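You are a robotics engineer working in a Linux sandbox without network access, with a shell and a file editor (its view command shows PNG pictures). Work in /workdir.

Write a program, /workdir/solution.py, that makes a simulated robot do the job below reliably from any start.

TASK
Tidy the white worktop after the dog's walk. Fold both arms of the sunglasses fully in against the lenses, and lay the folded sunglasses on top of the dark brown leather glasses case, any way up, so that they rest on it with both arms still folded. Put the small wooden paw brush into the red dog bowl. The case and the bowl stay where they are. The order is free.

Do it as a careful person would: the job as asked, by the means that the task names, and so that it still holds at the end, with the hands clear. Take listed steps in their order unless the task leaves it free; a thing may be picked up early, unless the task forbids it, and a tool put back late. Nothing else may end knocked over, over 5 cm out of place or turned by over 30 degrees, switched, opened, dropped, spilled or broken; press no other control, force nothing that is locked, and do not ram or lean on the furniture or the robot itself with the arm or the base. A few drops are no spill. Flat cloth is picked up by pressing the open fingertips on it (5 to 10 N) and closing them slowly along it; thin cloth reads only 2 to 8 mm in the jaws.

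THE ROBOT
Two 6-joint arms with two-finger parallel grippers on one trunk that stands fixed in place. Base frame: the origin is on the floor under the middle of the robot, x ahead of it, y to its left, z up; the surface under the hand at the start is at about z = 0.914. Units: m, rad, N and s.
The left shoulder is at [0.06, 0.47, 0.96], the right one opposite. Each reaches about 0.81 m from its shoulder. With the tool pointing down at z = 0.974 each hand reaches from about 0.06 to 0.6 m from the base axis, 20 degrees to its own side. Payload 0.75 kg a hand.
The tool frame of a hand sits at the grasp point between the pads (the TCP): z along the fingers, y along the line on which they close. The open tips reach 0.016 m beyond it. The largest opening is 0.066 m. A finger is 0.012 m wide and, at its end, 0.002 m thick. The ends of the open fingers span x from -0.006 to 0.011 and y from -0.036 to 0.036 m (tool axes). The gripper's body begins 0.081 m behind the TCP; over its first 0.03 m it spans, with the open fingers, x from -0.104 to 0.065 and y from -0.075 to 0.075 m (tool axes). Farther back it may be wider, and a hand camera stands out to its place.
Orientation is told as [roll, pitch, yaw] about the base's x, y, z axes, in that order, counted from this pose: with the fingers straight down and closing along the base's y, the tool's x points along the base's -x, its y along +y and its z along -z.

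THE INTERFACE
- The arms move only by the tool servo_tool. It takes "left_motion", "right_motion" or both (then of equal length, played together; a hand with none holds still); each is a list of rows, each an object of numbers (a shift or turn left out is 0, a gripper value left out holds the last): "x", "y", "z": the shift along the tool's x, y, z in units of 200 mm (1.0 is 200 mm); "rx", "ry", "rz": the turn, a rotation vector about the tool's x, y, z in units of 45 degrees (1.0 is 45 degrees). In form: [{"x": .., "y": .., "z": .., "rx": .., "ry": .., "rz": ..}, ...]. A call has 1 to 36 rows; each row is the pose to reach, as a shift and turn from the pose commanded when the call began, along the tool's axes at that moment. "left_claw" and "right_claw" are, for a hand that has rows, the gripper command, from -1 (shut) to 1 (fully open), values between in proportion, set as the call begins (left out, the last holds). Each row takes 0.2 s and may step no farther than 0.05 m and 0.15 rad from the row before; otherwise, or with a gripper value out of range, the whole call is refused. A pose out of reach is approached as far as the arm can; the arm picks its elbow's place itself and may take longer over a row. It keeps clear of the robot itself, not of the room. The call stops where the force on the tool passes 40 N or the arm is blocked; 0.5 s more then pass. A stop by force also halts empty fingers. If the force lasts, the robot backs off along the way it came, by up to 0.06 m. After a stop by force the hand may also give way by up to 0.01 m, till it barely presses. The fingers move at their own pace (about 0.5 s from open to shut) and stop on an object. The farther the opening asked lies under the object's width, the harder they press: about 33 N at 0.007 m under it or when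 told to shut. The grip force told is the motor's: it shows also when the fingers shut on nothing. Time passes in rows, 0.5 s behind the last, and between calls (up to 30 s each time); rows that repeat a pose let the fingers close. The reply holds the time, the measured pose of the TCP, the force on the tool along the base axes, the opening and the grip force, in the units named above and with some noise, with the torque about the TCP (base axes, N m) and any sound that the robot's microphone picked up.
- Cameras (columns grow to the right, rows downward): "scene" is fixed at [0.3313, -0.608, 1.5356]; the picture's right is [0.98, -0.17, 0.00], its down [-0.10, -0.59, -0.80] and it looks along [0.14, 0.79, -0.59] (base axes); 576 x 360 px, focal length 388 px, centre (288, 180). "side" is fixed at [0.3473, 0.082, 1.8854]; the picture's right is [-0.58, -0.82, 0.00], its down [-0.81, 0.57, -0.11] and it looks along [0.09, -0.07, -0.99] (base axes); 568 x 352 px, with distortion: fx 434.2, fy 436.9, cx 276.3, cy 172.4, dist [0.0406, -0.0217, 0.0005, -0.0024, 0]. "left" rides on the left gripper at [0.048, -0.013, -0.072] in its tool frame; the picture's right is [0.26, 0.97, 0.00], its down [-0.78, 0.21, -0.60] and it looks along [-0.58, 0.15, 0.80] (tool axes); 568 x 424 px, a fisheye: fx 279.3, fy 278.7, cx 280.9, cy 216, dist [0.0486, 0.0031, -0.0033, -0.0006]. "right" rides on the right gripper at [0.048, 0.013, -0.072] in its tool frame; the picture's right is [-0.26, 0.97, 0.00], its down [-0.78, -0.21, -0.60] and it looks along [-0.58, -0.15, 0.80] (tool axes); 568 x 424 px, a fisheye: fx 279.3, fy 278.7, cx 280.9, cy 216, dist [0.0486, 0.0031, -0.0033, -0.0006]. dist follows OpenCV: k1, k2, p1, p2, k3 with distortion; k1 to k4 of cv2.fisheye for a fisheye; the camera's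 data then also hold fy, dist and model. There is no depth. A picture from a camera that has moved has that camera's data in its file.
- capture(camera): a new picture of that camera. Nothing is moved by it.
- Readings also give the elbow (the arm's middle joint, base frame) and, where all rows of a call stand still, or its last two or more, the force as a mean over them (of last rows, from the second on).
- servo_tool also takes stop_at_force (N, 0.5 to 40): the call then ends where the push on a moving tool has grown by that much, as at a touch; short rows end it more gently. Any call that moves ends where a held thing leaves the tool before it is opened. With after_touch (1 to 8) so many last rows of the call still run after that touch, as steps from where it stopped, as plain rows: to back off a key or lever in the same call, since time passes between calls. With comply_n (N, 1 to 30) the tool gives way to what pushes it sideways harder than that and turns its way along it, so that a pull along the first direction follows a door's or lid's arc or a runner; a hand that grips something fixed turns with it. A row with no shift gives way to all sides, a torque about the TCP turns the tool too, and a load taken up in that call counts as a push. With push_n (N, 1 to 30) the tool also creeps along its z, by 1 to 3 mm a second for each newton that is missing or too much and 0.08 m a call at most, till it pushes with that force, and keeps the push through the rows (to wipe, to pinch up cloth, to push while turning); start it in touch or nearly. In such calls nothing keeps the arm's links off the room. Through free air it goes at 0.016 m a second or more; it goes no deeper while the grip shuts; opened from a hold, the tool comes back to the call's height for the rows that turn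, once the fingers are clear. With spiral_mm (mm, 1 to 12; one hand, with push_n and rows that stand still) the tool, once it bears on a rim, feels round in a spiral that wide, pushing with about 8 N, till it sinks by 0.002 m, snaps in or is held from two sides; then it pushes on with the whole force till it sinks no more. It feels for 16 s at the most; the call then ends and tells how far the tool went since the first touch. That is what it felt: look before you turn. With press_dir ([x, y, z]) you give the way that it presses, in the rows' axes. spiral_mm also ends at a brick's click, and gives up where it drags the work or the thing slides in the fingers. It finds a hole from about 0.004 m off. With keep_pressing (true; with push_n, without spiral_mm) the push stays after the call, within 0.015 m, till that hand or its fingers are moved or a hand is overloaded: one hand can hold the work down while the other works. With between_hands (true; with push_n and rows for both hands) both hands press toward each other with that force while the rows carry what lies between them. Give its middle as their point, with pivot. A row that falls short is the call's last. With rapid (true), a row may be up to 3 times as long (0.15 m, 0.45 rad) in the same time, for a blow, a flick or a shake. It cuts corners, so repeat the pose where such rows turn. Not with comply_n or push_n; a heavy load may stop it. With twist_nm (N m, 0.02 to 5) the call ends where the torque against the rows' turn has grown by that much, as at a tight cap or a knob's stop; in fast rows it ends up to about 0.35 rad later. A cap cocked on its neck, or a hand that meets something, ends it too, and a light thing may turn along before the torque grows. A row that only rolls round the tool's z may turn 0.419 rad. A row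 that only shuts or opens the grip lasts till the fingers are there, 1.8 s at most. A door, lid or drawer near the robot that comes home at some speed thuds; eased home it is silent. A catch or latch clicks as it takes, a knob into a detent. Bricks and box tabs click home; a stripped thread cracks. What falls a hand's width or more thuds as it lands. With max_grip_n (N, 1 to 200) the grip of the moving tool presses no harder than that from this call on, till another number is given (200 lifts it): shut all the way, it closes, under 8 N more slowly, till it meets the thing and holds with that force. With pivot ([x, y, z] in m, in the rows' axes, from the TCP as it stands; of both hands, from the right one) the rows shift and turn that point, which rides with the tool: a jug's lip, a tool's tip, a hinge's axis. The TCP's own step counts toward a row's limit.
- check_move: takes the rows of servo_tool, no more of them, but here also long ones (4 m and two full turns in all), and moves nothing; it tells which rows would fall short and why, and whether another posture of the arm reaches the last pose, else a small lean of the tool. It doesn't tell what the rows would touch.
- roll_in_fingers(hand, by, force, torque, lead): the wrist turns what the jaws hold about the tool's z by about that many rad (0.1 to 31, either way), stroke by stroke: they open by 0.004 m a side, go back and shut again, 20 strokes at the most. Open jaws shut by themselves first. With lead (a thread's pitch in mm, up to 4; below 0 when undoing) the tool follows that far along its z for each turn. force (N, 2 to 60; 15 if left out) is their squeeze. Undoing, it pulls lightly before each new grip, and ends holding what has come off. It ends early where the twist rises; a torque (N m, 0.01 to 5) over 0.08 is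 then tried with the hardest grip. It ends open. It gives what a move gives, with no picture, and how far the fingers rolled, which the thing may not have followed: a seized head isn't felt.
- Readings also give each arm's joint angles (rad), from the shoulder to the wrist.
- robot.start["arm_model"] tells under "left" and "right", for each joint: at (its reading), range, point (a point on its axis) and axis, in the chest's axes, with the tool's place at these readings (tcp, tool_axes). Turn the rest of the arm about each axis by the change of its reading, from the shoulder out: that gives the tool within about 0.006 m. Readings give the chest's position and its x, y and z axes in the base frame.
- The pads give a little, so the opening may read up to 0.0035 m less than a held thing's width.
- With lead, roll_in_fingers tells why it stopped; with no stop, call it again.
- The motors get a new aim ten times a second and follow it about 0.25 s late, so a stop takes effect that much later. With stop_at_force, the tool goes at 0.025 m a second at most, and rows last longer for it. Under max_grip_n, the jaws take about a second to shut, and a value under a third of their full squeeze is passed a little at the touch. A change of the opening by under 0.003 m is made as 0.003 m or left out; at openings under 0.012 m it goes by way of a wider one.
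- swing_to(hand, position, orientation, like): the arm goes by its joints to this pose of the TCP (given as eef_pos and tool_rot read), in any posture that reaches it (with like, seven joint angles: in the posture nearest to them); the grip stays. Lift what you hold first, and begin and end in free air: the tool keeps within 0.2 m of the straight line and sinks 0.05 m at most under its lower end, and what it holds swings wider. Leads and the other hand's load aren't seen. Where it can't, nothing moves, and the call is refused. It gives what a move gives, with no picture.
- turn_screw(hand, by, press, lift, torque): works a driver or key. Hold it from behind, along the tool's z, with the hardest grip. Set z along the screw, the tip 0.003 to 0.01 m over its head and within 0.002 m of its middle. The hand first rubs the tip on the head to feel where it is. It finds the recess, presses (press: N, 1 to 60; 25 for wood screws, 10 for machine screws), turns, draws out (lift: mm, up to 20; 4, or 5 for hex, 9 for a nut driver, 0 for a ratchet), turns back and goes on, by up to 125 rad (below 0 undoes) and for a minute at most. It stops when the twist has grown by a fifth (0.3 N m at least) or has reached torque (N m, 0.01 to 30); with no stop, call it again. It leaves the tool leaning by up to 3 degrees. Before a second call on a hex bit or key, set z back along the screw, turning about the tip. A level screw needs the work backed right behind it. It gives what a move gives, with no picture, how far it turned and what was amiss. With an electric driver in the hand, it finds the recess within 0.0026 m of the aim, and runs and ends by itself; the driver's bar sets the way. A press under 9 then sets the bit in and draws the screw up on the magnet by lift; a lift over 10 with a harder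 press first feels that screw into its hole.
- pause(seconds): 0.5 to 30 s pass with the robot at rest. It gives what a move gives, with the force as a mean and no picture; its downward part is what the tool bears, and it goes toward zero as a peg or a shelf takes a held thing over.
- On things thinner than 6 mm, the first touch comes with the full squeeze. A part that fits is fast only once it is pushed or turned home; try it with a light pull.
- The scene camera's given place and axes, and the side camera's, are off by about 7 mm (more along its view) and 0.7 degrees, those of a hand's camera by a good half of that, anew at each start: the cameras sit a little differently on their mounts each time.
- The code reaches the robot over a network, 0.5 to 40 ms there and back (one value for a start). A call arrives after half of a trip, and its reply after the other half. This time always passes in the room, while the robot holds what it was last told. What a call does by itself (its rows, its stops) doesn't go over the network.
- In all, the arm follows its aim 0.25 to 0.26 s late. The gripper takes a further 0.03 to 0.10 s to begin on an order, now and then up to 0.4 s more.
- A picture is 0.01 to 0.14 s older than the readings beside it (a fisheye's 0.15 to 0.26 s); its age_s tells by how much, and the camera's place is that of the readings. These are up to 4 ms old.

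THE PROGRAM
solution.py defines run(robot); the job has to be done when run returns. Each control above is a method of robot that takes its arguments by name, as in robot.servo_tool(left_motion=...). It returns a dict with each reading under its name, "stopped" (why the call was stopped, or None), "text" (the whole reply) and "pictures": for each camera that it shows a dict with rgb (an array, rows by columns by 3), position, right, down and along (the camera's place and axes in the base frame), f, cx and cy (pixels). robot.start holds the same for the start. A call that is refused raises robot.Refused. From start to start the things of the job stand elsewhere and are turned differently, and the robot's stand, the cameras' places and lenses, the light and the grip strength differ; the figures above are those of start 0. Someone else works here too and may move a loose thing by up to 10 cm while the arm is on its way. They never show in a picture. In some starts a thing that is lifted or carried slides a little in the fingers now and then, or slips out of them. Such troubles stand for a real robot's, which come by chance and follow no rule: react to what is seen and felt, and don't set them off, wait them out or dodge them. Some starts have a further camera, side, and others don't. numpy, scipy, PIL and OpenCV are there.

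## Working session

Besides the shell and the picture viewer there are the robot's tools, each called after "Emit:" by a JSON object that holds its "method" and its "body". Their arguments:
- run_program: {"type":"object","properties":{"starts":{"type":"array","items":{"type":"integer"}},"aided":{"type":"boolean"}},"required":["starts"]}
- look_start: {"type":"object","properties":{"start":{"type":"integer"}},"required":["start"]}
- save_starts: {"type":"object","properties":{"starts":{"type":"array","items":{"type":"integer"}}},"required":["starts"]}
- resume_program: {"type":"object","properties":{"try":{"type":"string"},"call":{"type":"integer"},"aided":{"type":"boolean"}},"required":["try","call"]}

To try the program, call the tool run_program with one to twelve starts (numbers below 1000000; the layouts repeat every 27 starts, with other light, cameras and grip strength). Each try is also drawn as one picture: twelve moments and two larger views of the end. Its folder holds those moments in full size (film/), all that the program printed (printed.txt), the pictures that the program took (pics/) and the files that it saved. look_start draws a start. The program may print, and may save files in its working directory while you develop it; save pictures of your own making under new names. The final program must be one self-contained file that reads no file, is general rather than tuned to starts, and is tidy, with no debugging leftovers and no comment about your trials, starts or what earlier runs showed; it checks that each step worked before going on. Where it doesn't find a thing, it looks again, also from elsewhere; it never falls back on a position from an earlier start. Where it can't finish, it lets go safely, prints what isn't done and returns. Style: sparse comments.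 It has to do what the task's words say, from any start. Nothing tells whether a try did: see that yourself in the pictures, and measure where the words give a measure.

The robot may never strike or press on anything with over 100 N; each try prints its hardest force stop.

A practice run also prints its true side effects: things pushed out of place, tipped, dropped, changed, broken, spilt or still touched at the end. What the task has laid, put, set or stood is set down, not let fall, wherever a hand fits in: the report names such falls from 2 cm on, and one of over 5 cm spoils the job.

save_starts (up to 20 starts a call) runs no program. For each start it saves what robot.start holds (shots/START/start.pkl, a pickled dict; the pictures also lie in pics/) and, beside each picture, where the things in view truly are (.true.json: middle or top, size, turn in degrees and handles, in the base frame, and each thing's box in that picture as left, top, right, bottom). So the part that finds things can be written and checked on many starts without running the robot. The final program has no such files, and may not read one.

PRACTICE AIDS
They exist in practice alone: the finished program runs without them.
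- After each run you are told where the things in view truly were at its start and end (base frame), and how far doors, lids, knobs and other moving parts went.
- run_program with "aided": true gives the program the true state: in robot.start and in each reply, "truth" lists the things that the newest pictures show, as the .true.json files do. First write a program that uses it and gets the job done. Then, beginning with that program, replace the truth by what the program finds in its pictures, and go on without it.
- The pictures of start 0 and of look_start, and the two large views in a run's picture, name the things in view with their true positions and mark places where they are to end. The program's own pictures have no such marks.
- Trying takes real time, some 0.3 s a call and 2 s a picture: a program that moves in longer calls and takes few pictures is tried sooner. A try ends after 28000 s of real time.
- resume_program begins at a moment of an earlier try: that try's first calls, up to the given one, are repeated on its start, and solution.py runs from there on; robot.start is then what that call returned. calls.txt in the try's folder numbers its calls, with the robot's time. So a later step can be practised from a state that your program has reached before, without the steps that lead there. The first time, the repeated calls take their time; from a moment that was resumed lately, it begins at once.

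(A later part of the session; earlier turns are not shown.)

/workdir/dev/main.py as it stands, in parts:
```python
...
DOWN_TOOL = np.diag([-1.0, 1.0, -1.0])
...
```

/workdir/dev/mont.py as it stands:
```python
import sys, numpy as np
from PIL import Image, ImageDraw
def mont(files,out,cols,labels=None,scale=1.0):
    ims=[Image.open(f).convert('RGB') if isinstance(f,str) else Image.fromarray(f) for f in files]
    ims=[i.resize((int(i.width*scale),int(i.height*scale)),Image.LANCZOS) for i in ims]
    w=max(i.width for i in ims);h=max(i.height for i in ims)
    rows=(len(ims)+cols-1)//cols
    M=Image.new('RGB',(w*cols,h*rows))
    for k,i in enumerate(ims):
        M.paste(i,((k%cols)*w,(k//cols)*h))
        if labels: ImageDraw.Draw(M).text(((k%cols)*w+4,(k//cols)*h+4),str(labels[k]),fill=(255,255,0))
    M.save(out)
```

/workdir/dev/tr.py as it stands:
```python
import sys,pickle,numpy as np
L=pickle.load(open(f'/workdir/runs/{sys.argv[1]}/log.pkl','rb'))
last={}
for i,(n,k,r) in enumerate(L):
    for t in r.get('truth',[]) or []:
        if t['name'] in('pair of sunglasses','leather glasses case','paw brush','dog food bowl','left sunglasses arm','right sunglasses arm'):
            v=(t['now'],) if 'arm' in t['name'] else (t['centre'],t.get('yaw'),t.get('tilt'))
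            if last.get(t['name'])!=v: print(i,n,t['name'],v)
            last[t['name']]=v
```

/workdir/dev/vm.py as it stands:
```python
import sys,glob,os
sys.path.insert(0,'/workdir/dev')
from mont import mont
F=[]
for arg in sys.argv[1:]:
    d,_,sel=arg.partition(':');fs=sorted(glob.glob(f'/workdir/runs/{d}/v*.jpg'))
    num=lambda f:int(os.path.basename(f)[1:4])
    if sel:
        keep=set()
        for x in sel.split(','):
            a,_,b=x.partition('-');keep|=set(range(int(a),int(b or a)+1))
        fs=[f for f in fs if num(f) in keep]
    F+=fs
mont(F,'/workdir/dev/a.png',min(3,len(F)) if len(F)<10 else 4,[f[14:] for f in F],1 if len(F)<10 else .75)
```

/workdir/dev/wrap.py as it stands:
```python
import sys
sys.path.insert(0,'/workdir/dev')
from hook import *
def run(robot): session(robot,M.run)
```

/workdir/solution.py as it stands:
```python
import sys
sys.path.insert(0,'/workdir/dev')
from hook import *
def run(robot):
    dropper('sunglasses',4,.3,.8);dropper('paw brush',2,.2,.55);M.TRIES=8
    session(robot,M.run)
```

```bash
cd /workdir && cp dev/wrap.py solution.py; cp -r src old/src5; python dev/tr.py 023_start33 | grep "bowl\|brush" | head -40; grep -A36 "DROP 7/18" runs/023_start33/full.txt | cut -c1-170; python dev/vm.py 023_start33:56-76
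```

```text
0 start paw brush ([0.474, 0.057, 0.931], -91.0, 0)
0 start dog food bowl ([0.56, 0.233, 0.941], -88.0, 0)
40 servo_tool paw brush ([0.473, 0.057, 0.931], -91.0, 0)
41 servo_tool paw brush ([0.473, 0.056, 0.95], -91.0, 0)
43 servo_tool paw brush ([0.522, 0.128, 0.996], -64.0, 1)
44 servo_tool paw brush ([0.505, 0.137, 0.932], -28.0, 90)
44 servo_tool dog food bowl ([0.56, 0.234, 0.941], -89.0, 0)
60 servo_tool paw brush ([0.506, 0.136, 0.932], -25.0, 80)
60 servo_tool dog food bowl ([0.56, 0.235, 0.941], -88.0, 0)
61 servo_tool paw brush ([0.507, 0.135, 0.932], -24.0, 80)
61 servo_tool dog food bowl ([0.561, 0.235, 0.941], -88.0, 0)
63 servo_tool paw brush ([0.515, 0.163, 0.934], -59.0, 64)
63 servo_tool dog food bowl ([0.591, 0.286, 0.941], -95.0, 0)
64 servo_tool paw brush ([0.515, 0.163, 0.951], -59.0, 64)
66 servo_tool paw brush ([0.529, 0.193, 0.985], -59.0, 78)
67 servo_tool paw brush ([0.527, 0.181, 0.932], -8.0, 79)
68 servo_tool paw brush ([0.527, 0.181, 0.931], -8.0, 77)
238 servo_tool paw brush ([0.529, 0.187, 0.933], -9.0, 73)
238 servo_tool dog food bowl ([0.592, 0.29, 0.941], -95.0, 0)
239 servo_tool paw brush ([0.53, 0.186, 0.959], -8.0, 73)
241 servo_tool paw brush ([0.585, 0.281, 1.005], -60.0, 91)
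243 servo_tool paw brush ([0.585, 0.282, 0.953], -60.0, 91)
247 servo_tool paw brush ([0.582, 0.284, 0.947], -60.0, 100)
248 servo_tool paw brush ([0.577, 0.28, 0.941], -62.0, 77)
Setback: DROP 7/18 0.985 [0.527, 0.181, 0.931] -8.0 77 l87.0 r81.8 
68 RECOVER
  69 grip (0.0,) 0.0 25.2
69 RECOVER
69 TRANSFER sunglasses glasses case
  plan [0.3 1.3] right grasp [  1. -40.  19.] [[-0.87, -0.5, -0.0], [-0.15, 0.26, -0.96]] 
  70 follow left [ 249.  468. 1030.] lag [ 0.5  0.1 -0.3] t 137.1
  71 follow right [ 342.   58. 1004.] lag [ 0.3  0.2 -1.4] t 143.7
  72 look right | sungl [481 -74 914] y1 t0 f[87. 82.] [1.  0.2] | case | missed ['paw brush']
  73 follow right [ 450.  -96. 1009.] lag [ 1.  -0.7  2.3] t 148.1
  74 look right | sungl [481 -74 914] y1 t1 f[87. 82.] [0.82 0.88] | missed ['paw brush']
  plan [0.3 1.3] right grasp [  1. -40.  18.] [[-0.87, -0.5, -0.0], [-0.15, 0.26, -0.96]] 
74 PICK right sunglasses 
  75 follow right [ 490. -128.  989.] lag [-1.   0.4 -1.1] t 153.4
  76 look right | sungl [481 -74 915] y1 t1 f[87. 82.] [0. 0.] | missed ['paw brush']
  77 follow right [ 486. -120.  962.] lag [-0.  -0.1  4.5] t 155.9
  78 look right | sungl [480 -74 915] y1 t1 f[87. 82.] [0. 0.] | missed ['paw brush']
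  79 follow right [ 485. -118.  949.] lag [ 0.8 -0.9  3.1] t 157.5
  80 settle [-0.2 -0.   1. ] [27.2, 17.4, 3.7]
  81 follow right [ 483. -116.  934.] lag [ 1.5 -2.   0.1] t 160.2
  82 look right | sungl [480 -74 915] y1 t1 f[87. 82.] [0. 0.] | missed ['paw brush']
  83 grip (0.0,) 0.0567 33.5
  84 follow right [ 483. -117.  953.] lag [ 0.1 -1.7  1. ] t 163.7
  85 look right | sungl [480 -75 933] y1 t1 f[87. 82.] [0. 0.] | missed ['paw brush']
85 PUT right  glasses case
   !! 86 stopped in row 10 (right hand): the held thing left the tool; the comm {}
Setback: the right arm stopped in row 10 (right hand): the held thing left the tool; the commanded pose is now the measured one
86 RECOVER
  88 grip (0.0,) 0.0 26.2
88 RECOVER
88 TRANSFER sunglasses glasses case
  89 follow right [ 416.  -34. 1008.] lag [-0.9 -0.1 -1.1] t 174.2
  90 grip (0.066,) 0.0659 0.0
  91 look right | sungl [478 -63 914] y-14 t0 f[87. 82.] [0.96 0.96] | missed ['paw brush']
  92 follow right [ 440.  -78. 1006.] lag [-2.  -0.2  0.2] t 178.7
  93 look right | sungl [478 -63 914] y-14 t0 f[87. 82.] [0.97 0.96] | missed ['paw brush']
  plan [0.3 1. ] right grasp [  1. -40.  19.] [[-0.87, -0.5, -0.0], [-0.15, 0.26, -0.96]] 
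```

```bash
cd /workdir && grep -A30 "DROP 12/25" runs/023_start33/full.txt | cut -c1-170; python dev/vm.py 023_start33:46-65
```

```text
Setback: DROP 12/25 0.996 [0.505, 0.137, 0.932] -28.0 90 l87.0 r81.8 
45 RECOVER
  46 grip (0.0,) 0.0 26.1
46 RECOVER
46 TRANSFER paw brush dog bowl
  47 follow left [ 510.  181. 1010.] lag [-1.3  0.6  0.8] t 96.8
  48 grip (0.066,) 0.0659 0.2
  49 look left | bowl | paw b [522 163 920] y152 t80 | missed ['sunglasses', 'glasses case']
  plan [inf 7.5 inf 7.9] left grasp [-26. -21.  29.] [[-0.47, -0.41, -0.78], [-0.34, 0.9, -0.27]] 
  50 follow left [ 514.  259. 1067.] lag [-0.8  0.6 -0.3] t 104.5
  51 look left | bowl | paw b [499 127 932] y153 t90 | missed ['sunglasses', 'glasses case']
  52 follow left [ 474.  145. 1030.] lag [-0.4  0.6  2.2] t 108.0
  53 look left | bowl | sungl [481 -73 914] y1 t0 f[87. 82.] [0. 0.] | paw b [498 128 932] y152 t89 | missed ['glasses case']
  plan [inf 7.2 inf 7.6] left grasp [-25.  18.  20.] [[-0.47, 0.41, 0.78], [-0.45, -0.87, 0.18]] 
53 PICK left paw brush 
  54 follow left [ 500.  137. 1003.] lag [0.6 0.4 0.7] t 113.5
  55 look left | bowl | paw b [498 128 932] y152 t89 | missed ['glasses case']
  56 follow left [510. 136. 984.] lag [-0.7  0.3  1.7] t 115.6
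  57 look left | bowl | paw b [498 128 932] y152 t89 | missed ['glasses case']
  58 follow left [517. 135. 973.] lag [0.5 0.4 1.6] t 117.4
  59 settle [ 0.3 -0.7  0.5] [2.2, -1.7, 5.6]
  60 follow left [528. 133. 951.] lag [-1.2 -1.   1.2] t 120.6
  61 follow left [529. 133. 950.] lag [ 0.2 -1.   1.6] t 121.7
  62 look left | paw b [498 128 932] y152 t89 | missed ['glasses case']
  63 grip (0.0,) 0.0329 33.0
  64 follow left [529. 132. 966.] lag [-0.5 -0.2 -1.5] t 125.4
  65 look left | paw b [509 160 939] y121 t56 | missed ['glasses case']
65 PUT left  dog bowl
Setback: DROP 7/18 0.985 [0.527, 0.181, 0.931] -8.0 77 l87.0 r81.8 
68 RECOVER
  69 grip (0.0,) 0.0 25.2
```

View /workdir/dev/a.png

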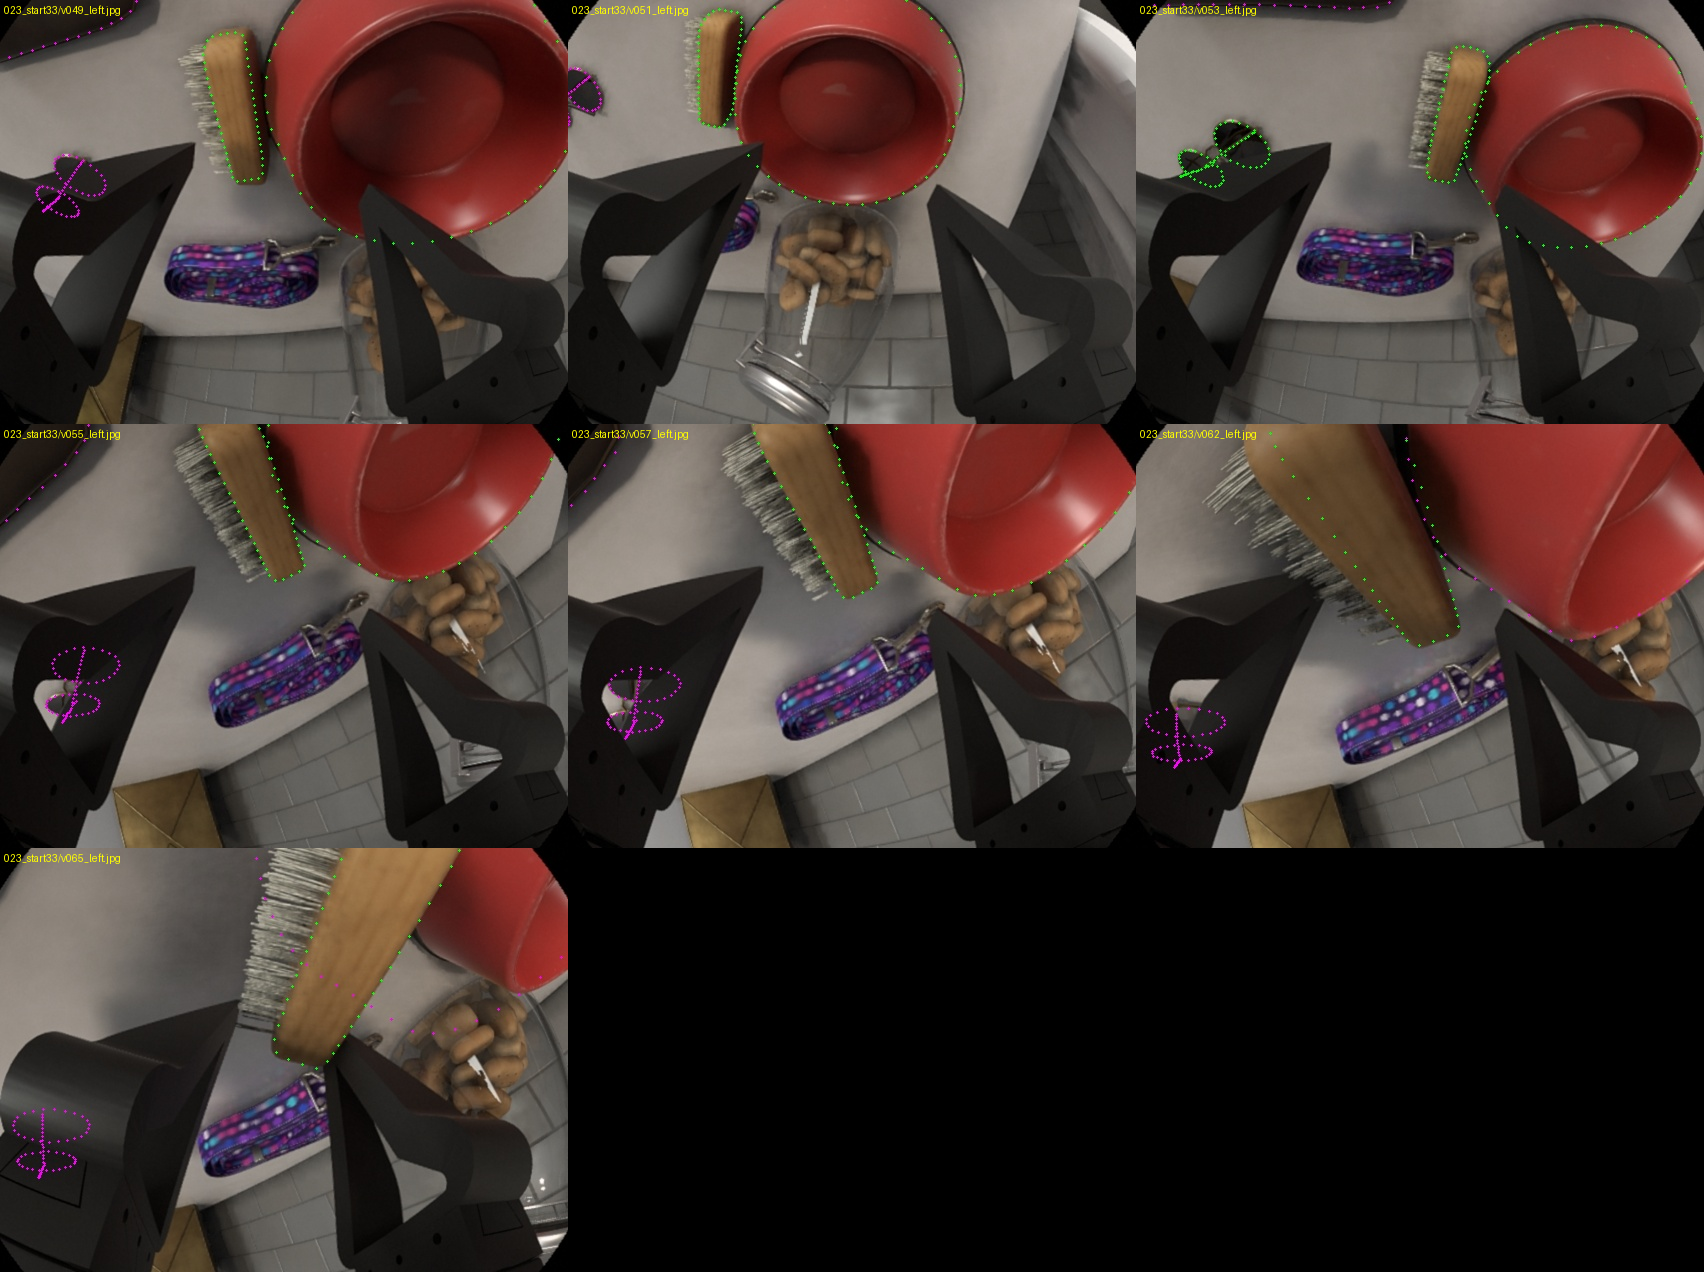

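```bash
cd /workdir && cat > dev/slide.py <<'EOF'
"""in-hand changes from the truth: shift (mm) and turn (deg) of the load relative to the tool between calls"""
import sys,pickle,glob
sys.path.insert(0,'/workdir/dev')
from main import *
for f in sorted(glob.glob('/workdir/runs/*/log.pkl')):
    if int(f.split('/')[3][:3])<int(sys.argv[1]): continue
    L=pickle.load(open(f,'rb'));prev={};out=[]
    for i,(n,k,r) in enumerate(L):
        T={t['name']:t for t in r.get('truth',[]) or []}
        if 'left_eef_pos' not in r: continue
        for h in('left','right'):
            w=r[h+'_grip_width'];nm='pair of sunglasses' if w>.05 else 'paw brush'
            if r[h+'_grip_force']>12 and w>.015 and nm in T:
                R=Rotation.from_euler('xyz',r[h+'_tool_rot']).as_matrix()@DOWN_TOOL
                c=(np.array(T[nm]['centre'])-r[h+'_eef_pos'])@R*1e3
                if h in prev and np.linalg.norm(c-prev[h][0])>3.5: out.append(f"{i} {nm[-5:]} {(c-prev[h][0]).round().astype(int)} tilt {prev[h][1]}>{T[nm]['tilt']}")
                prev[h]=c,T[nm]['tilt']
            elif r[h+'_grip_force']<12 or w<.015: prev.pop(h,None)
    if out: print(f.split('/')[3],' | '.join(out))
EOF
timeout 550 python dev/slide.py 13
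```

```text
013_start25 68 brush [-3 -1  1] tilt 0>1
013_start6 85 asses [-1  3  2] tilt 89>90
014_start1 105 asses [2 2 4] tilt 88>89 | 126 asses [3 0 5] tilt 88>91
014_start11 204 asses [ 1  0 -6] tilt 94>91 | 218 asses [-1  3  1] tilt 88>92 | 239 asses [-3 -1 -7] tilt 87>84 | 242 asses [-5 -1 -7] tilt 83>84
014_start14 46 brush [0 0 6] tilt 1>8
014_start19 45 brush [-2  1 -4] tilt 1>8 | 72 asses [-5  2  7] tilt 89>87
016_start21 68 brush [-3 -2 -2] tilt 0>0
016_start4 110 asses [2 4 3] tilt 90>92 | 111 asses [ 4 -2  4] tilt 92>89
016_start5 39 brush [-2  3 -3] tilt 0>12 | 40 brush [ 5  3 -1] tilt 12>2 | 97 asses [1 7 3] tilt 89>89
016_start66 46 brush [-1  1 -4] tilt 1>17
017_start13 43 brush [ 1  2 -8] tilt 0>8 | 70 asses [-3  0 -6] tilt 89>90 | 71 asses [-5 -8 -8] tilt 90>89
017_start16 204 asses [ 4 -1  5] tilt 90>91 | 210 asses [-3  1 -3] tilt 91>90
017_start17 74 asses [6 8 2] tilt 89>88
017_start18 85 brush [3 2 4] tilt 2>3 | 138 brush [ 0 -4  3] tilt 0>20 | 244 asses [1 0 4] tilt 89>89 | 246 asses [ 2 -3  3] tilt 89>79 | 247 asses [3 2 1] tilt 79>90 | 253 asses [-4  2 -2] tilt 89>91 | 310 asses [-3  5  3] tilt 85>106
017_start4 40 brush [4 1 5] tilt 11>11 | 71 brush [ 6 -2  2] tilt 1>1 | 100 asses [2 5 4] tilt 89>92 | 101 asses [ 3 -1  3] tilt 92>89
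017_start9 90 asses [-2  5  2] tilt 87>87 | 92 asses [ 1 -4 -1] tilt 87>88 | 94 asses [ 3 -4 -1] tilt 88>86 | 98 asses [-2  6  1] tilt 86>86 | 100 asses [ 1 -5 -1] tilt 86>87 | 106 asses [-2  6  2] tilt 86>87 | 108 asses [ 4 -7 -1] tilt 87>87 | 114 asses [-2  6  1] tilt 85>86 | 116 asses [ 4 -6  2] tilt 86>88
018_start10 135 asses [ 7 -5  5] tilt 89>89
018_start15 54 brush [3 6 0] tilt 3>1
018_start16 86 brush [ 1 -2  4] tilt 5>9
018_start18 47 brush [ 0 -1  3] tilt 1>9
018_start22 42 brush [ 9 -1 12] tilt 2>0 | 85 asses [-1  0 -7] tilt 87>86
018_start26 58 brush [-3 -1 -5] tilt 4>10 | 116 asses [2 2 4] tilt 90>90 | 122 asses [ 2 -1  3] tilt 90>90 | 127 asses [-3  0 -3] tilt 89>89
020_start12 67 brush [3 4 4] tilt 0>12
020_start14 45 brush [2 1 7] tilt 0>9 | 109 asses [-4  1 -5] tilt 89>98
020_start25 64 brush [-4  0  0] tilt 0>0
020_start37 46 brush [ 0 -3  3] tilt 0>18 | 65 asses [ 7 -4  4] tilt 89>88
020_start8 87 asses [1 4 0] tilt 89>88
021_start10 73 asses [ 5 -6  7] tilt 89>88
021_start14 50 asses [ 0 -4  1] tilt 89>93 | 67 asses [-3  2 -3] tilt 92>92
021_start18 42 asses [ 3 -1  6] tilt 89>91
021_start23 104 asses [-2  3 -2] tilt 89>88
023_start28 161 asses [ 5 -1  9] tilt 89>96
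023_start33 211 asses [ 6 -2  5] tilt 46>89 | 241 brush [ 2 -1  4] tilt 73>91
023_start34 134 brush [2 0 3] tilt 91>92
023_start38 271 asses [ 0  0 -4] tilt 104>104
023_start41 43 brush [1 1 4] tilt 0>6 | 109 asses [-3  2 -4] tilt 88>88 | 184 asses [-4  8 -5] tilt 48>84
023_start44 126 asses [-1  5 -1] tilt 89>89 | 179 asses [5 7 2] tilt 47>75
023_start53 111 brush [ 2  0 11] tilt 79>80 | 113 brush [ 1 -1  3] tilt 80>91
```

```bash
cd /workdir && grep -A40 "DROP 5/14" runs/023_start41/full.txt | grep -v "follow\|RECOV\|settle" | cut -c1-170; grep -B12 "brush moved" runs/023_start{41,53,38,34}/full.txt | grep "look\|plan" | cut -d/ -f2- | cut -c1-150
```

```text
Setback: DROP 5/14 0.969 [0.434, 0.007, 0.943] -178.0 0 l87.0 r70.9 
  139 grip (0.0,) 0.0 24.2
139 TRANSFER sunglasses glasses case
  141 grip (0.066,) 0.066 0.0
  142 look left | sungl [433   5 943] y-81 t87 f[87. 81.] [0.3 0. ] | case | missed []
  144 look left | sungl [433   5 942] y-88 t87 f[87. 81.] [0.34 0.53] | paw b [695 103 915] y122 t1 | missed []
  147 look right | bowl | sungl [433   6 943] y-89 t87 f[87. 71.] [0.94 1.  ] | case | missed []
Setback: no hand can get there
147 FOLD
  149 look right | bowl | sungl [433   6 943] y-89 t87 f[87. 71.] [0.93 1.  ] | case | missed []
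  150 grip (0.0,) 0.0 25.5
  153 look right | sungl [433   6 943] y-90 t87 f[87. 71.] [0.93 0.93] | missed ['glasses case']
  159 grip (0.066,) 0.0658 0.0
  160 look right | bowl | sungl [433  27 934] y-90 t41 f[87. 82.] [0. 0.] | case | missed []
  162 look right | bowl | sungl [433  27 934] y-90 t41 f[87. 82.] [0. 0.] | case | paw b [691 104 915] y122 t1 | missed []
  164 look right | sungl [432  27 934] y-90 t41 f[87. 82.] [0. 0.] | case | missed []
164 TRANSFER sunglasses glasses case
  plan [3.5 1.6] left grasp [-4. 35. 16.] [[-0.87, 0.5, -0.0], [0.34, 0.59, -0.73]] 
  167 look left | bowl | case | missed ['sunglasses']
  169 look left | bowl | sungl [432  28 933] y-91 t40 f[87. 78.] [0.99 0.99] | case | paw b [690 104 916] y122 t1 | missed []
  plan [3.3 1.4] left grasp [-4. 35. 17.] [[-0.87, 0.5, -0.0], [0.34, 0.59, -0.73]] 
023_start41/full.txt-  49 look left | paw b [564 102 914] y83 t0 | missed ['sunglasses']
023_start41/full.txt-  plan [inf 0.9] left grasp [12.  1. 31.] [[0.18, -0.97, 0.14], [-0.27, -0.18, -0.95]] 
023_start41/full.txt-  51 look left | bowl | case | missed ['sunglasses']
023_start41/full.txt-  53 look left | paw b [564 101 913] y83 t0 | missed ['sunglasses']
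023_start41/full.txt-  plan [inf 0.9] left grasp [12.  1. 31.] [[0.18, -0.97, 0.14], [-0.27, -0.18, -0.95]] 
023_start41/full.txt-  55 look left | paw b [540 104 940] y83 t98 | missed ['sunglasses']
023_start53/full.txt-  89 look left | bowl | missed []
023_start53/full.txt-  91 look left | sungl [439 -95 914] y-11 t0 f[87. 82.] [0.92 0.84] | missed ['paw brush']
023_start53/full.txt-  92 look scene | sungl [439 -95 914] y-11 t0 f[87. 82.] [0. 0.] | case | paw b [370 -18 932] y91 t89 | missed ['dog bowl']
023_start53/full.txt-  93 look side | bowl | sungl [439 -95 914] y-11 t0 f[87. 82.] [0. 0.] | case | missed ['paw brush']
023_start53/full.txt-  95 look left | case | paw b [371 -17 932] y91 t89 | missed ['sunglasses']
023_start53/full.txt-  plan [inf 0.4] left grasp [11. 10. 22.] [[-0.0, 0.14, 0.99], [-0.15, -0.98, 0.14]] 
023_start53/full.txt-  97 look left | sungl [440 -95 914] y-11 t0 f[87. 82.] [0.91 0.87] | paw b [420 -17 935] y90 t99 | missed []
023_start38/full.txt-  75 look left | paw b [557 299 933] y112 t89 | missed ['sunglasses']
023_start38/full.txt-  77 look left | paw b [556 300 933] y112 t88 | missed ['sunglasses']
023_start38/full.txt-  plan [inf 0.5] left grasp [12. -8. 23.] [[-0.0, -0.0, -1.0], [-0.3, 0.96, 0.0]] 
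023_start38/full.txt-  79 look left | bowl | case | missed ['sunglasses', 'paw brush']
023_start38/full.txt-  81 look left | paw b [556 300 933] y112 t88 | missed ['sunglasses']
023_start38/full.txt-  plan [inf 0.5] left grasp [12. -8. 23.] [[-0.0, -0.0, -1.0], [-0.3, 0.96, 0.0]] 
023_start38/full.txt-  83 look left | case | paw b [510 284 941] y112 t100 | missed ['sunglasses']
023_start34/full.txt-  104 look left | bowl | paw b [602 143 915] y110 t1 | missed ['sunglasses']
023_start34/full.txt-  plan [inf 2.1] left grasp [-0.  2. 32.] [[0.34, -0.9, 0.28], [-0.32, -0.39, -0.87]] 
023_start34/full.txt-  106 look left | bowl | missed ['sunglasses']
023_start34/full.txt-  108 look left | bowl | paw b [602 144 915] y109 t1 | missed ['sunglasses']
023_start34/full.txt-  plan [inf 2.1] left grasp [-1.  3. 36.] [[-0.0, -0.91, 0.41], [-0.3, -0.39, -0.87]] 
023_start34/full.txt-  110 look left | paw b [602 144 915] y109 t1 | missed ['sunglasses']
023_start34/full.txt-  112 look left | paw b [579 135 933] y109 t90 | missed ['sunglasses']
```

```bash
cd /workdir && ls && wc -l src/*.py && cat dev/build.sh && cat dev/wrap.py
```

```text
dev
old
pics
runs
shots
solution.py
src
start0
  121 src/1_base.py
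  119 src/2_picture.py
  409 src/3_things.py
  258 src/4_arm.py
  185 src/5_world.py
  206 src/6_hands.py
  137 src/7_job.py
 1435 total
cd /workdir; cat src/*.py > dev/main.py
import sys
sys.path.insert(0,'/workdir/dev')
from hook import *
def run(robot): session(robot,M.run)
```

```bash
cd /workdir && cat src/7_job.py
```

```text
class Job(Hands):
    def fold(self):
        """Pushes the next arm of the sunglasses round its hinge with the shut fingers."""
        world, glasses = self.world, self.world.glasses
        self.inspect(glasses, self.arms)
        while glasses.open_arms:
            k, before = glasses.open_arms[0], glasses.pose.folds.sum()
            arm, sweep = self.plan_fold(k)
            if not arm.finger_views:
                self.inspect(glasses, [arm])
            arm.grip(0.0)
            self.go_to(arm, glasses.pose @ sweep[0])
            self.confirm(arm, glasses)
            poses = glasses.pose @ sweep
            arm.follow(arm.joints_for(poses.p, poses.R), 0.007)
            arm.settle(1)
            glasses.pose.folds[k] = glasses.stop(k)
            world.loosen(glasses, 1.5 * HANDLED)
            arm.line(backed_off(poses[-1], 0.015).shifted(0.03 * UP))
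            self.inspect(glasses, [arm])
            if glasses.open_arms and glasses.pose.folds.sum() < before + 0.1:
                raise Setback("an arm of the sunglasses did not fold")

    def plan_fold(self, k):
        world, glasses, options = self.world, self.world.glasses, []
        for heading, lean, roll in itertools.product(np.arange(-0.8, 0.9, 0.2), (0.5, 0.65, 0.8), (-0.25, 0, 0.25)):
            sweep = glasses.sweep(k, about(0, roll) @ about(2, heading) @ about(1, -lean) @ DOWN_TOOL)
            poses = glasses.pose @ sweep
            for arm in self.arms:
                cost = world.awkwardness(arm, poses, 0.0, [glasses]).max()
                centres, radii = arm.balls(arm.joints_for(poses.p, poses.R), 0.0)
                cost += crowding((glasses.arm_distance(glasses.pose, centres, 1 - k) - radii)[:, radii > 0.008].min(), 0.012)
                cost += heading ** 2 + 3 * (lean - 0.75) ** 2 + 3 * roll ** 2 + 0.3 * arm.parked
                options.append((cost, arm, sweep))
        return cheapest(options)

    def goals(self, thing):
        """Poses in which the thing may end, and what speaks against each."""
        world = self.world
        rest, height = thing.nearest_rest(thing.pose)
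        lying = Pose(height * UP - rest @ thing.middle * [1, 1, 0], rest)
        if thing is world.brush:
            yaw, tilt = combinations(ROUND, np.linspace(-0.3, 0.3, 5))
            p = world.bowl.pose.p + np.outer(world.bowl.floor + 0.045 * abs(tilt), UP)
            return Pose(p, about(2, yaw) @ about(1, tilt)) @ lying, (tilt / 0.3) ** 2
        flip, askew = combinations((-1, 1), np.linspace(-0.24, 0.24, 5))
        R = about(1, 0.04) @ about(2, flip * np.pi / 2 + askew)
        return world.case.pose @ Pose(np.tile(world.case.top, (len(R), 1)), R) @ lying, (askew / 0.2) ** 2

    def plan(self, thing):
        """The arm and grasp that take the thing to its goal, or else to spots from which that is easy."""
        world, goals = self.world, self.goals(thing)
        tools, oddness = thing.grasps(thing.pose)
        grasps = thing.pose.inverted() @ tools
        doubt = sum(ramp(np.linalg.norm(turn_of(grasps.R @ failed.R.T), axis=1), 0.5, 0) for failed in thing.failed_grasps)
        taking = {arm: oddness + doubt + world.awkwardness(arm, tools, OPENING, [thing]) for arm in self.arms}

        def options(places, tried):
            for arm, cost in taking.items():
                best = np.argsort(cost)[:tried]
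                total = cost[best] + self.placing_costs(arm, thing, places, thing.squared(grasps[best])).min(1, initial=np.inf)
                yield total.min(), arm, grasps[best[total.argmin()]], None if places is goals else places

        ways = list(options(goals, 150))
        if min(way[0] for way in ways) > 3:
            spots, costs = self.free_spots(thing)
            plain = np.argsort(oddness - lean_cost(np.arccos(-tools.R[:, 2, 2].clip(-1, 1))))[:48]
            onward = np.min([self.placing_costs(arm, thing, (spots, costs), grasps[plain]).T + oddness[plain]
                             + self.placing_costs(arm, thing, goals, grasps[plain]).min(1, initial=12)
                             for arm in self.arms], (0, 2))
            ways += options((spots, onward), 60)
        return cheapest(ways)

    def transfer(self, thing, base):
        if thing.missed:
            self.inspect(thing, self.arms)
        if base.bears(thing):
            return
        arm, grasp, spots = self.plan(thing)
        if spots is None:
            self.inspect(base, [arm])
        self.inspect(thing, [arm])
        if base.bears(thing) or thing is self.world.glasses and thing.open_arms:
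            return
        arm, grasp, spots = self.plan(thing)
        self.pick(arm, thing, grasp)
        if spots is None:
            self.put(arm, lambda: self.goals(thing), base)
        else:
            self.put(arm, lambda: spots)
        self.inspect(thing, [arm])

    def undone(self):
        """What is not done yet, each with the step that does it."""
        bowl, glasses, case, brush = self.world.things
        steps = {}
        if glasses.lost or glasses.open_arms:
            steps["folding the sunglasses"] = self.fold, (), [glasses]
        for thing, base, words in ((brush, bowl, "putting the brush into the bowl"),
                                   (glasses, case, "laying the sunglasses on the case")):
            if thing.lost or base.lost or not base.bears(thing):
                steps[words] = self.transfer, (thing, base), [thing, base]
        return steps

    def attempt(self, step, *arguments):
        try:
            self.recover()
            step(*arguments)
            return True
        except (Setback, self.world.robot.Refused) as setback:
            print("Setback:", setback)
        for _ in range(3):
            with contextlib.suppress(Setback, self.world.robot.Refused):
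                self.recover()
                break
        return False

    def run(self):
        tries = collections.Counter()
        self.attempt(self.survey)
        while steps := [(words, step) for words, step in self.undone().items() if tries[words] < TRIES]:
            words, (step, arguments, things) = steps[0]
            tries[words] += 1
            if not any(thing.lost for thing in things):
                self.attempt(step, *arguments)
            if any(thing.lost for thing in things) or not self.undone():
                self.attempt(self.survey)
        for arm in self.arms:
            self.attempt(self.park, arm)
        for words in self.undone():
            print("Not done:", words)


def run(robot):
    Job(robot).run()
```

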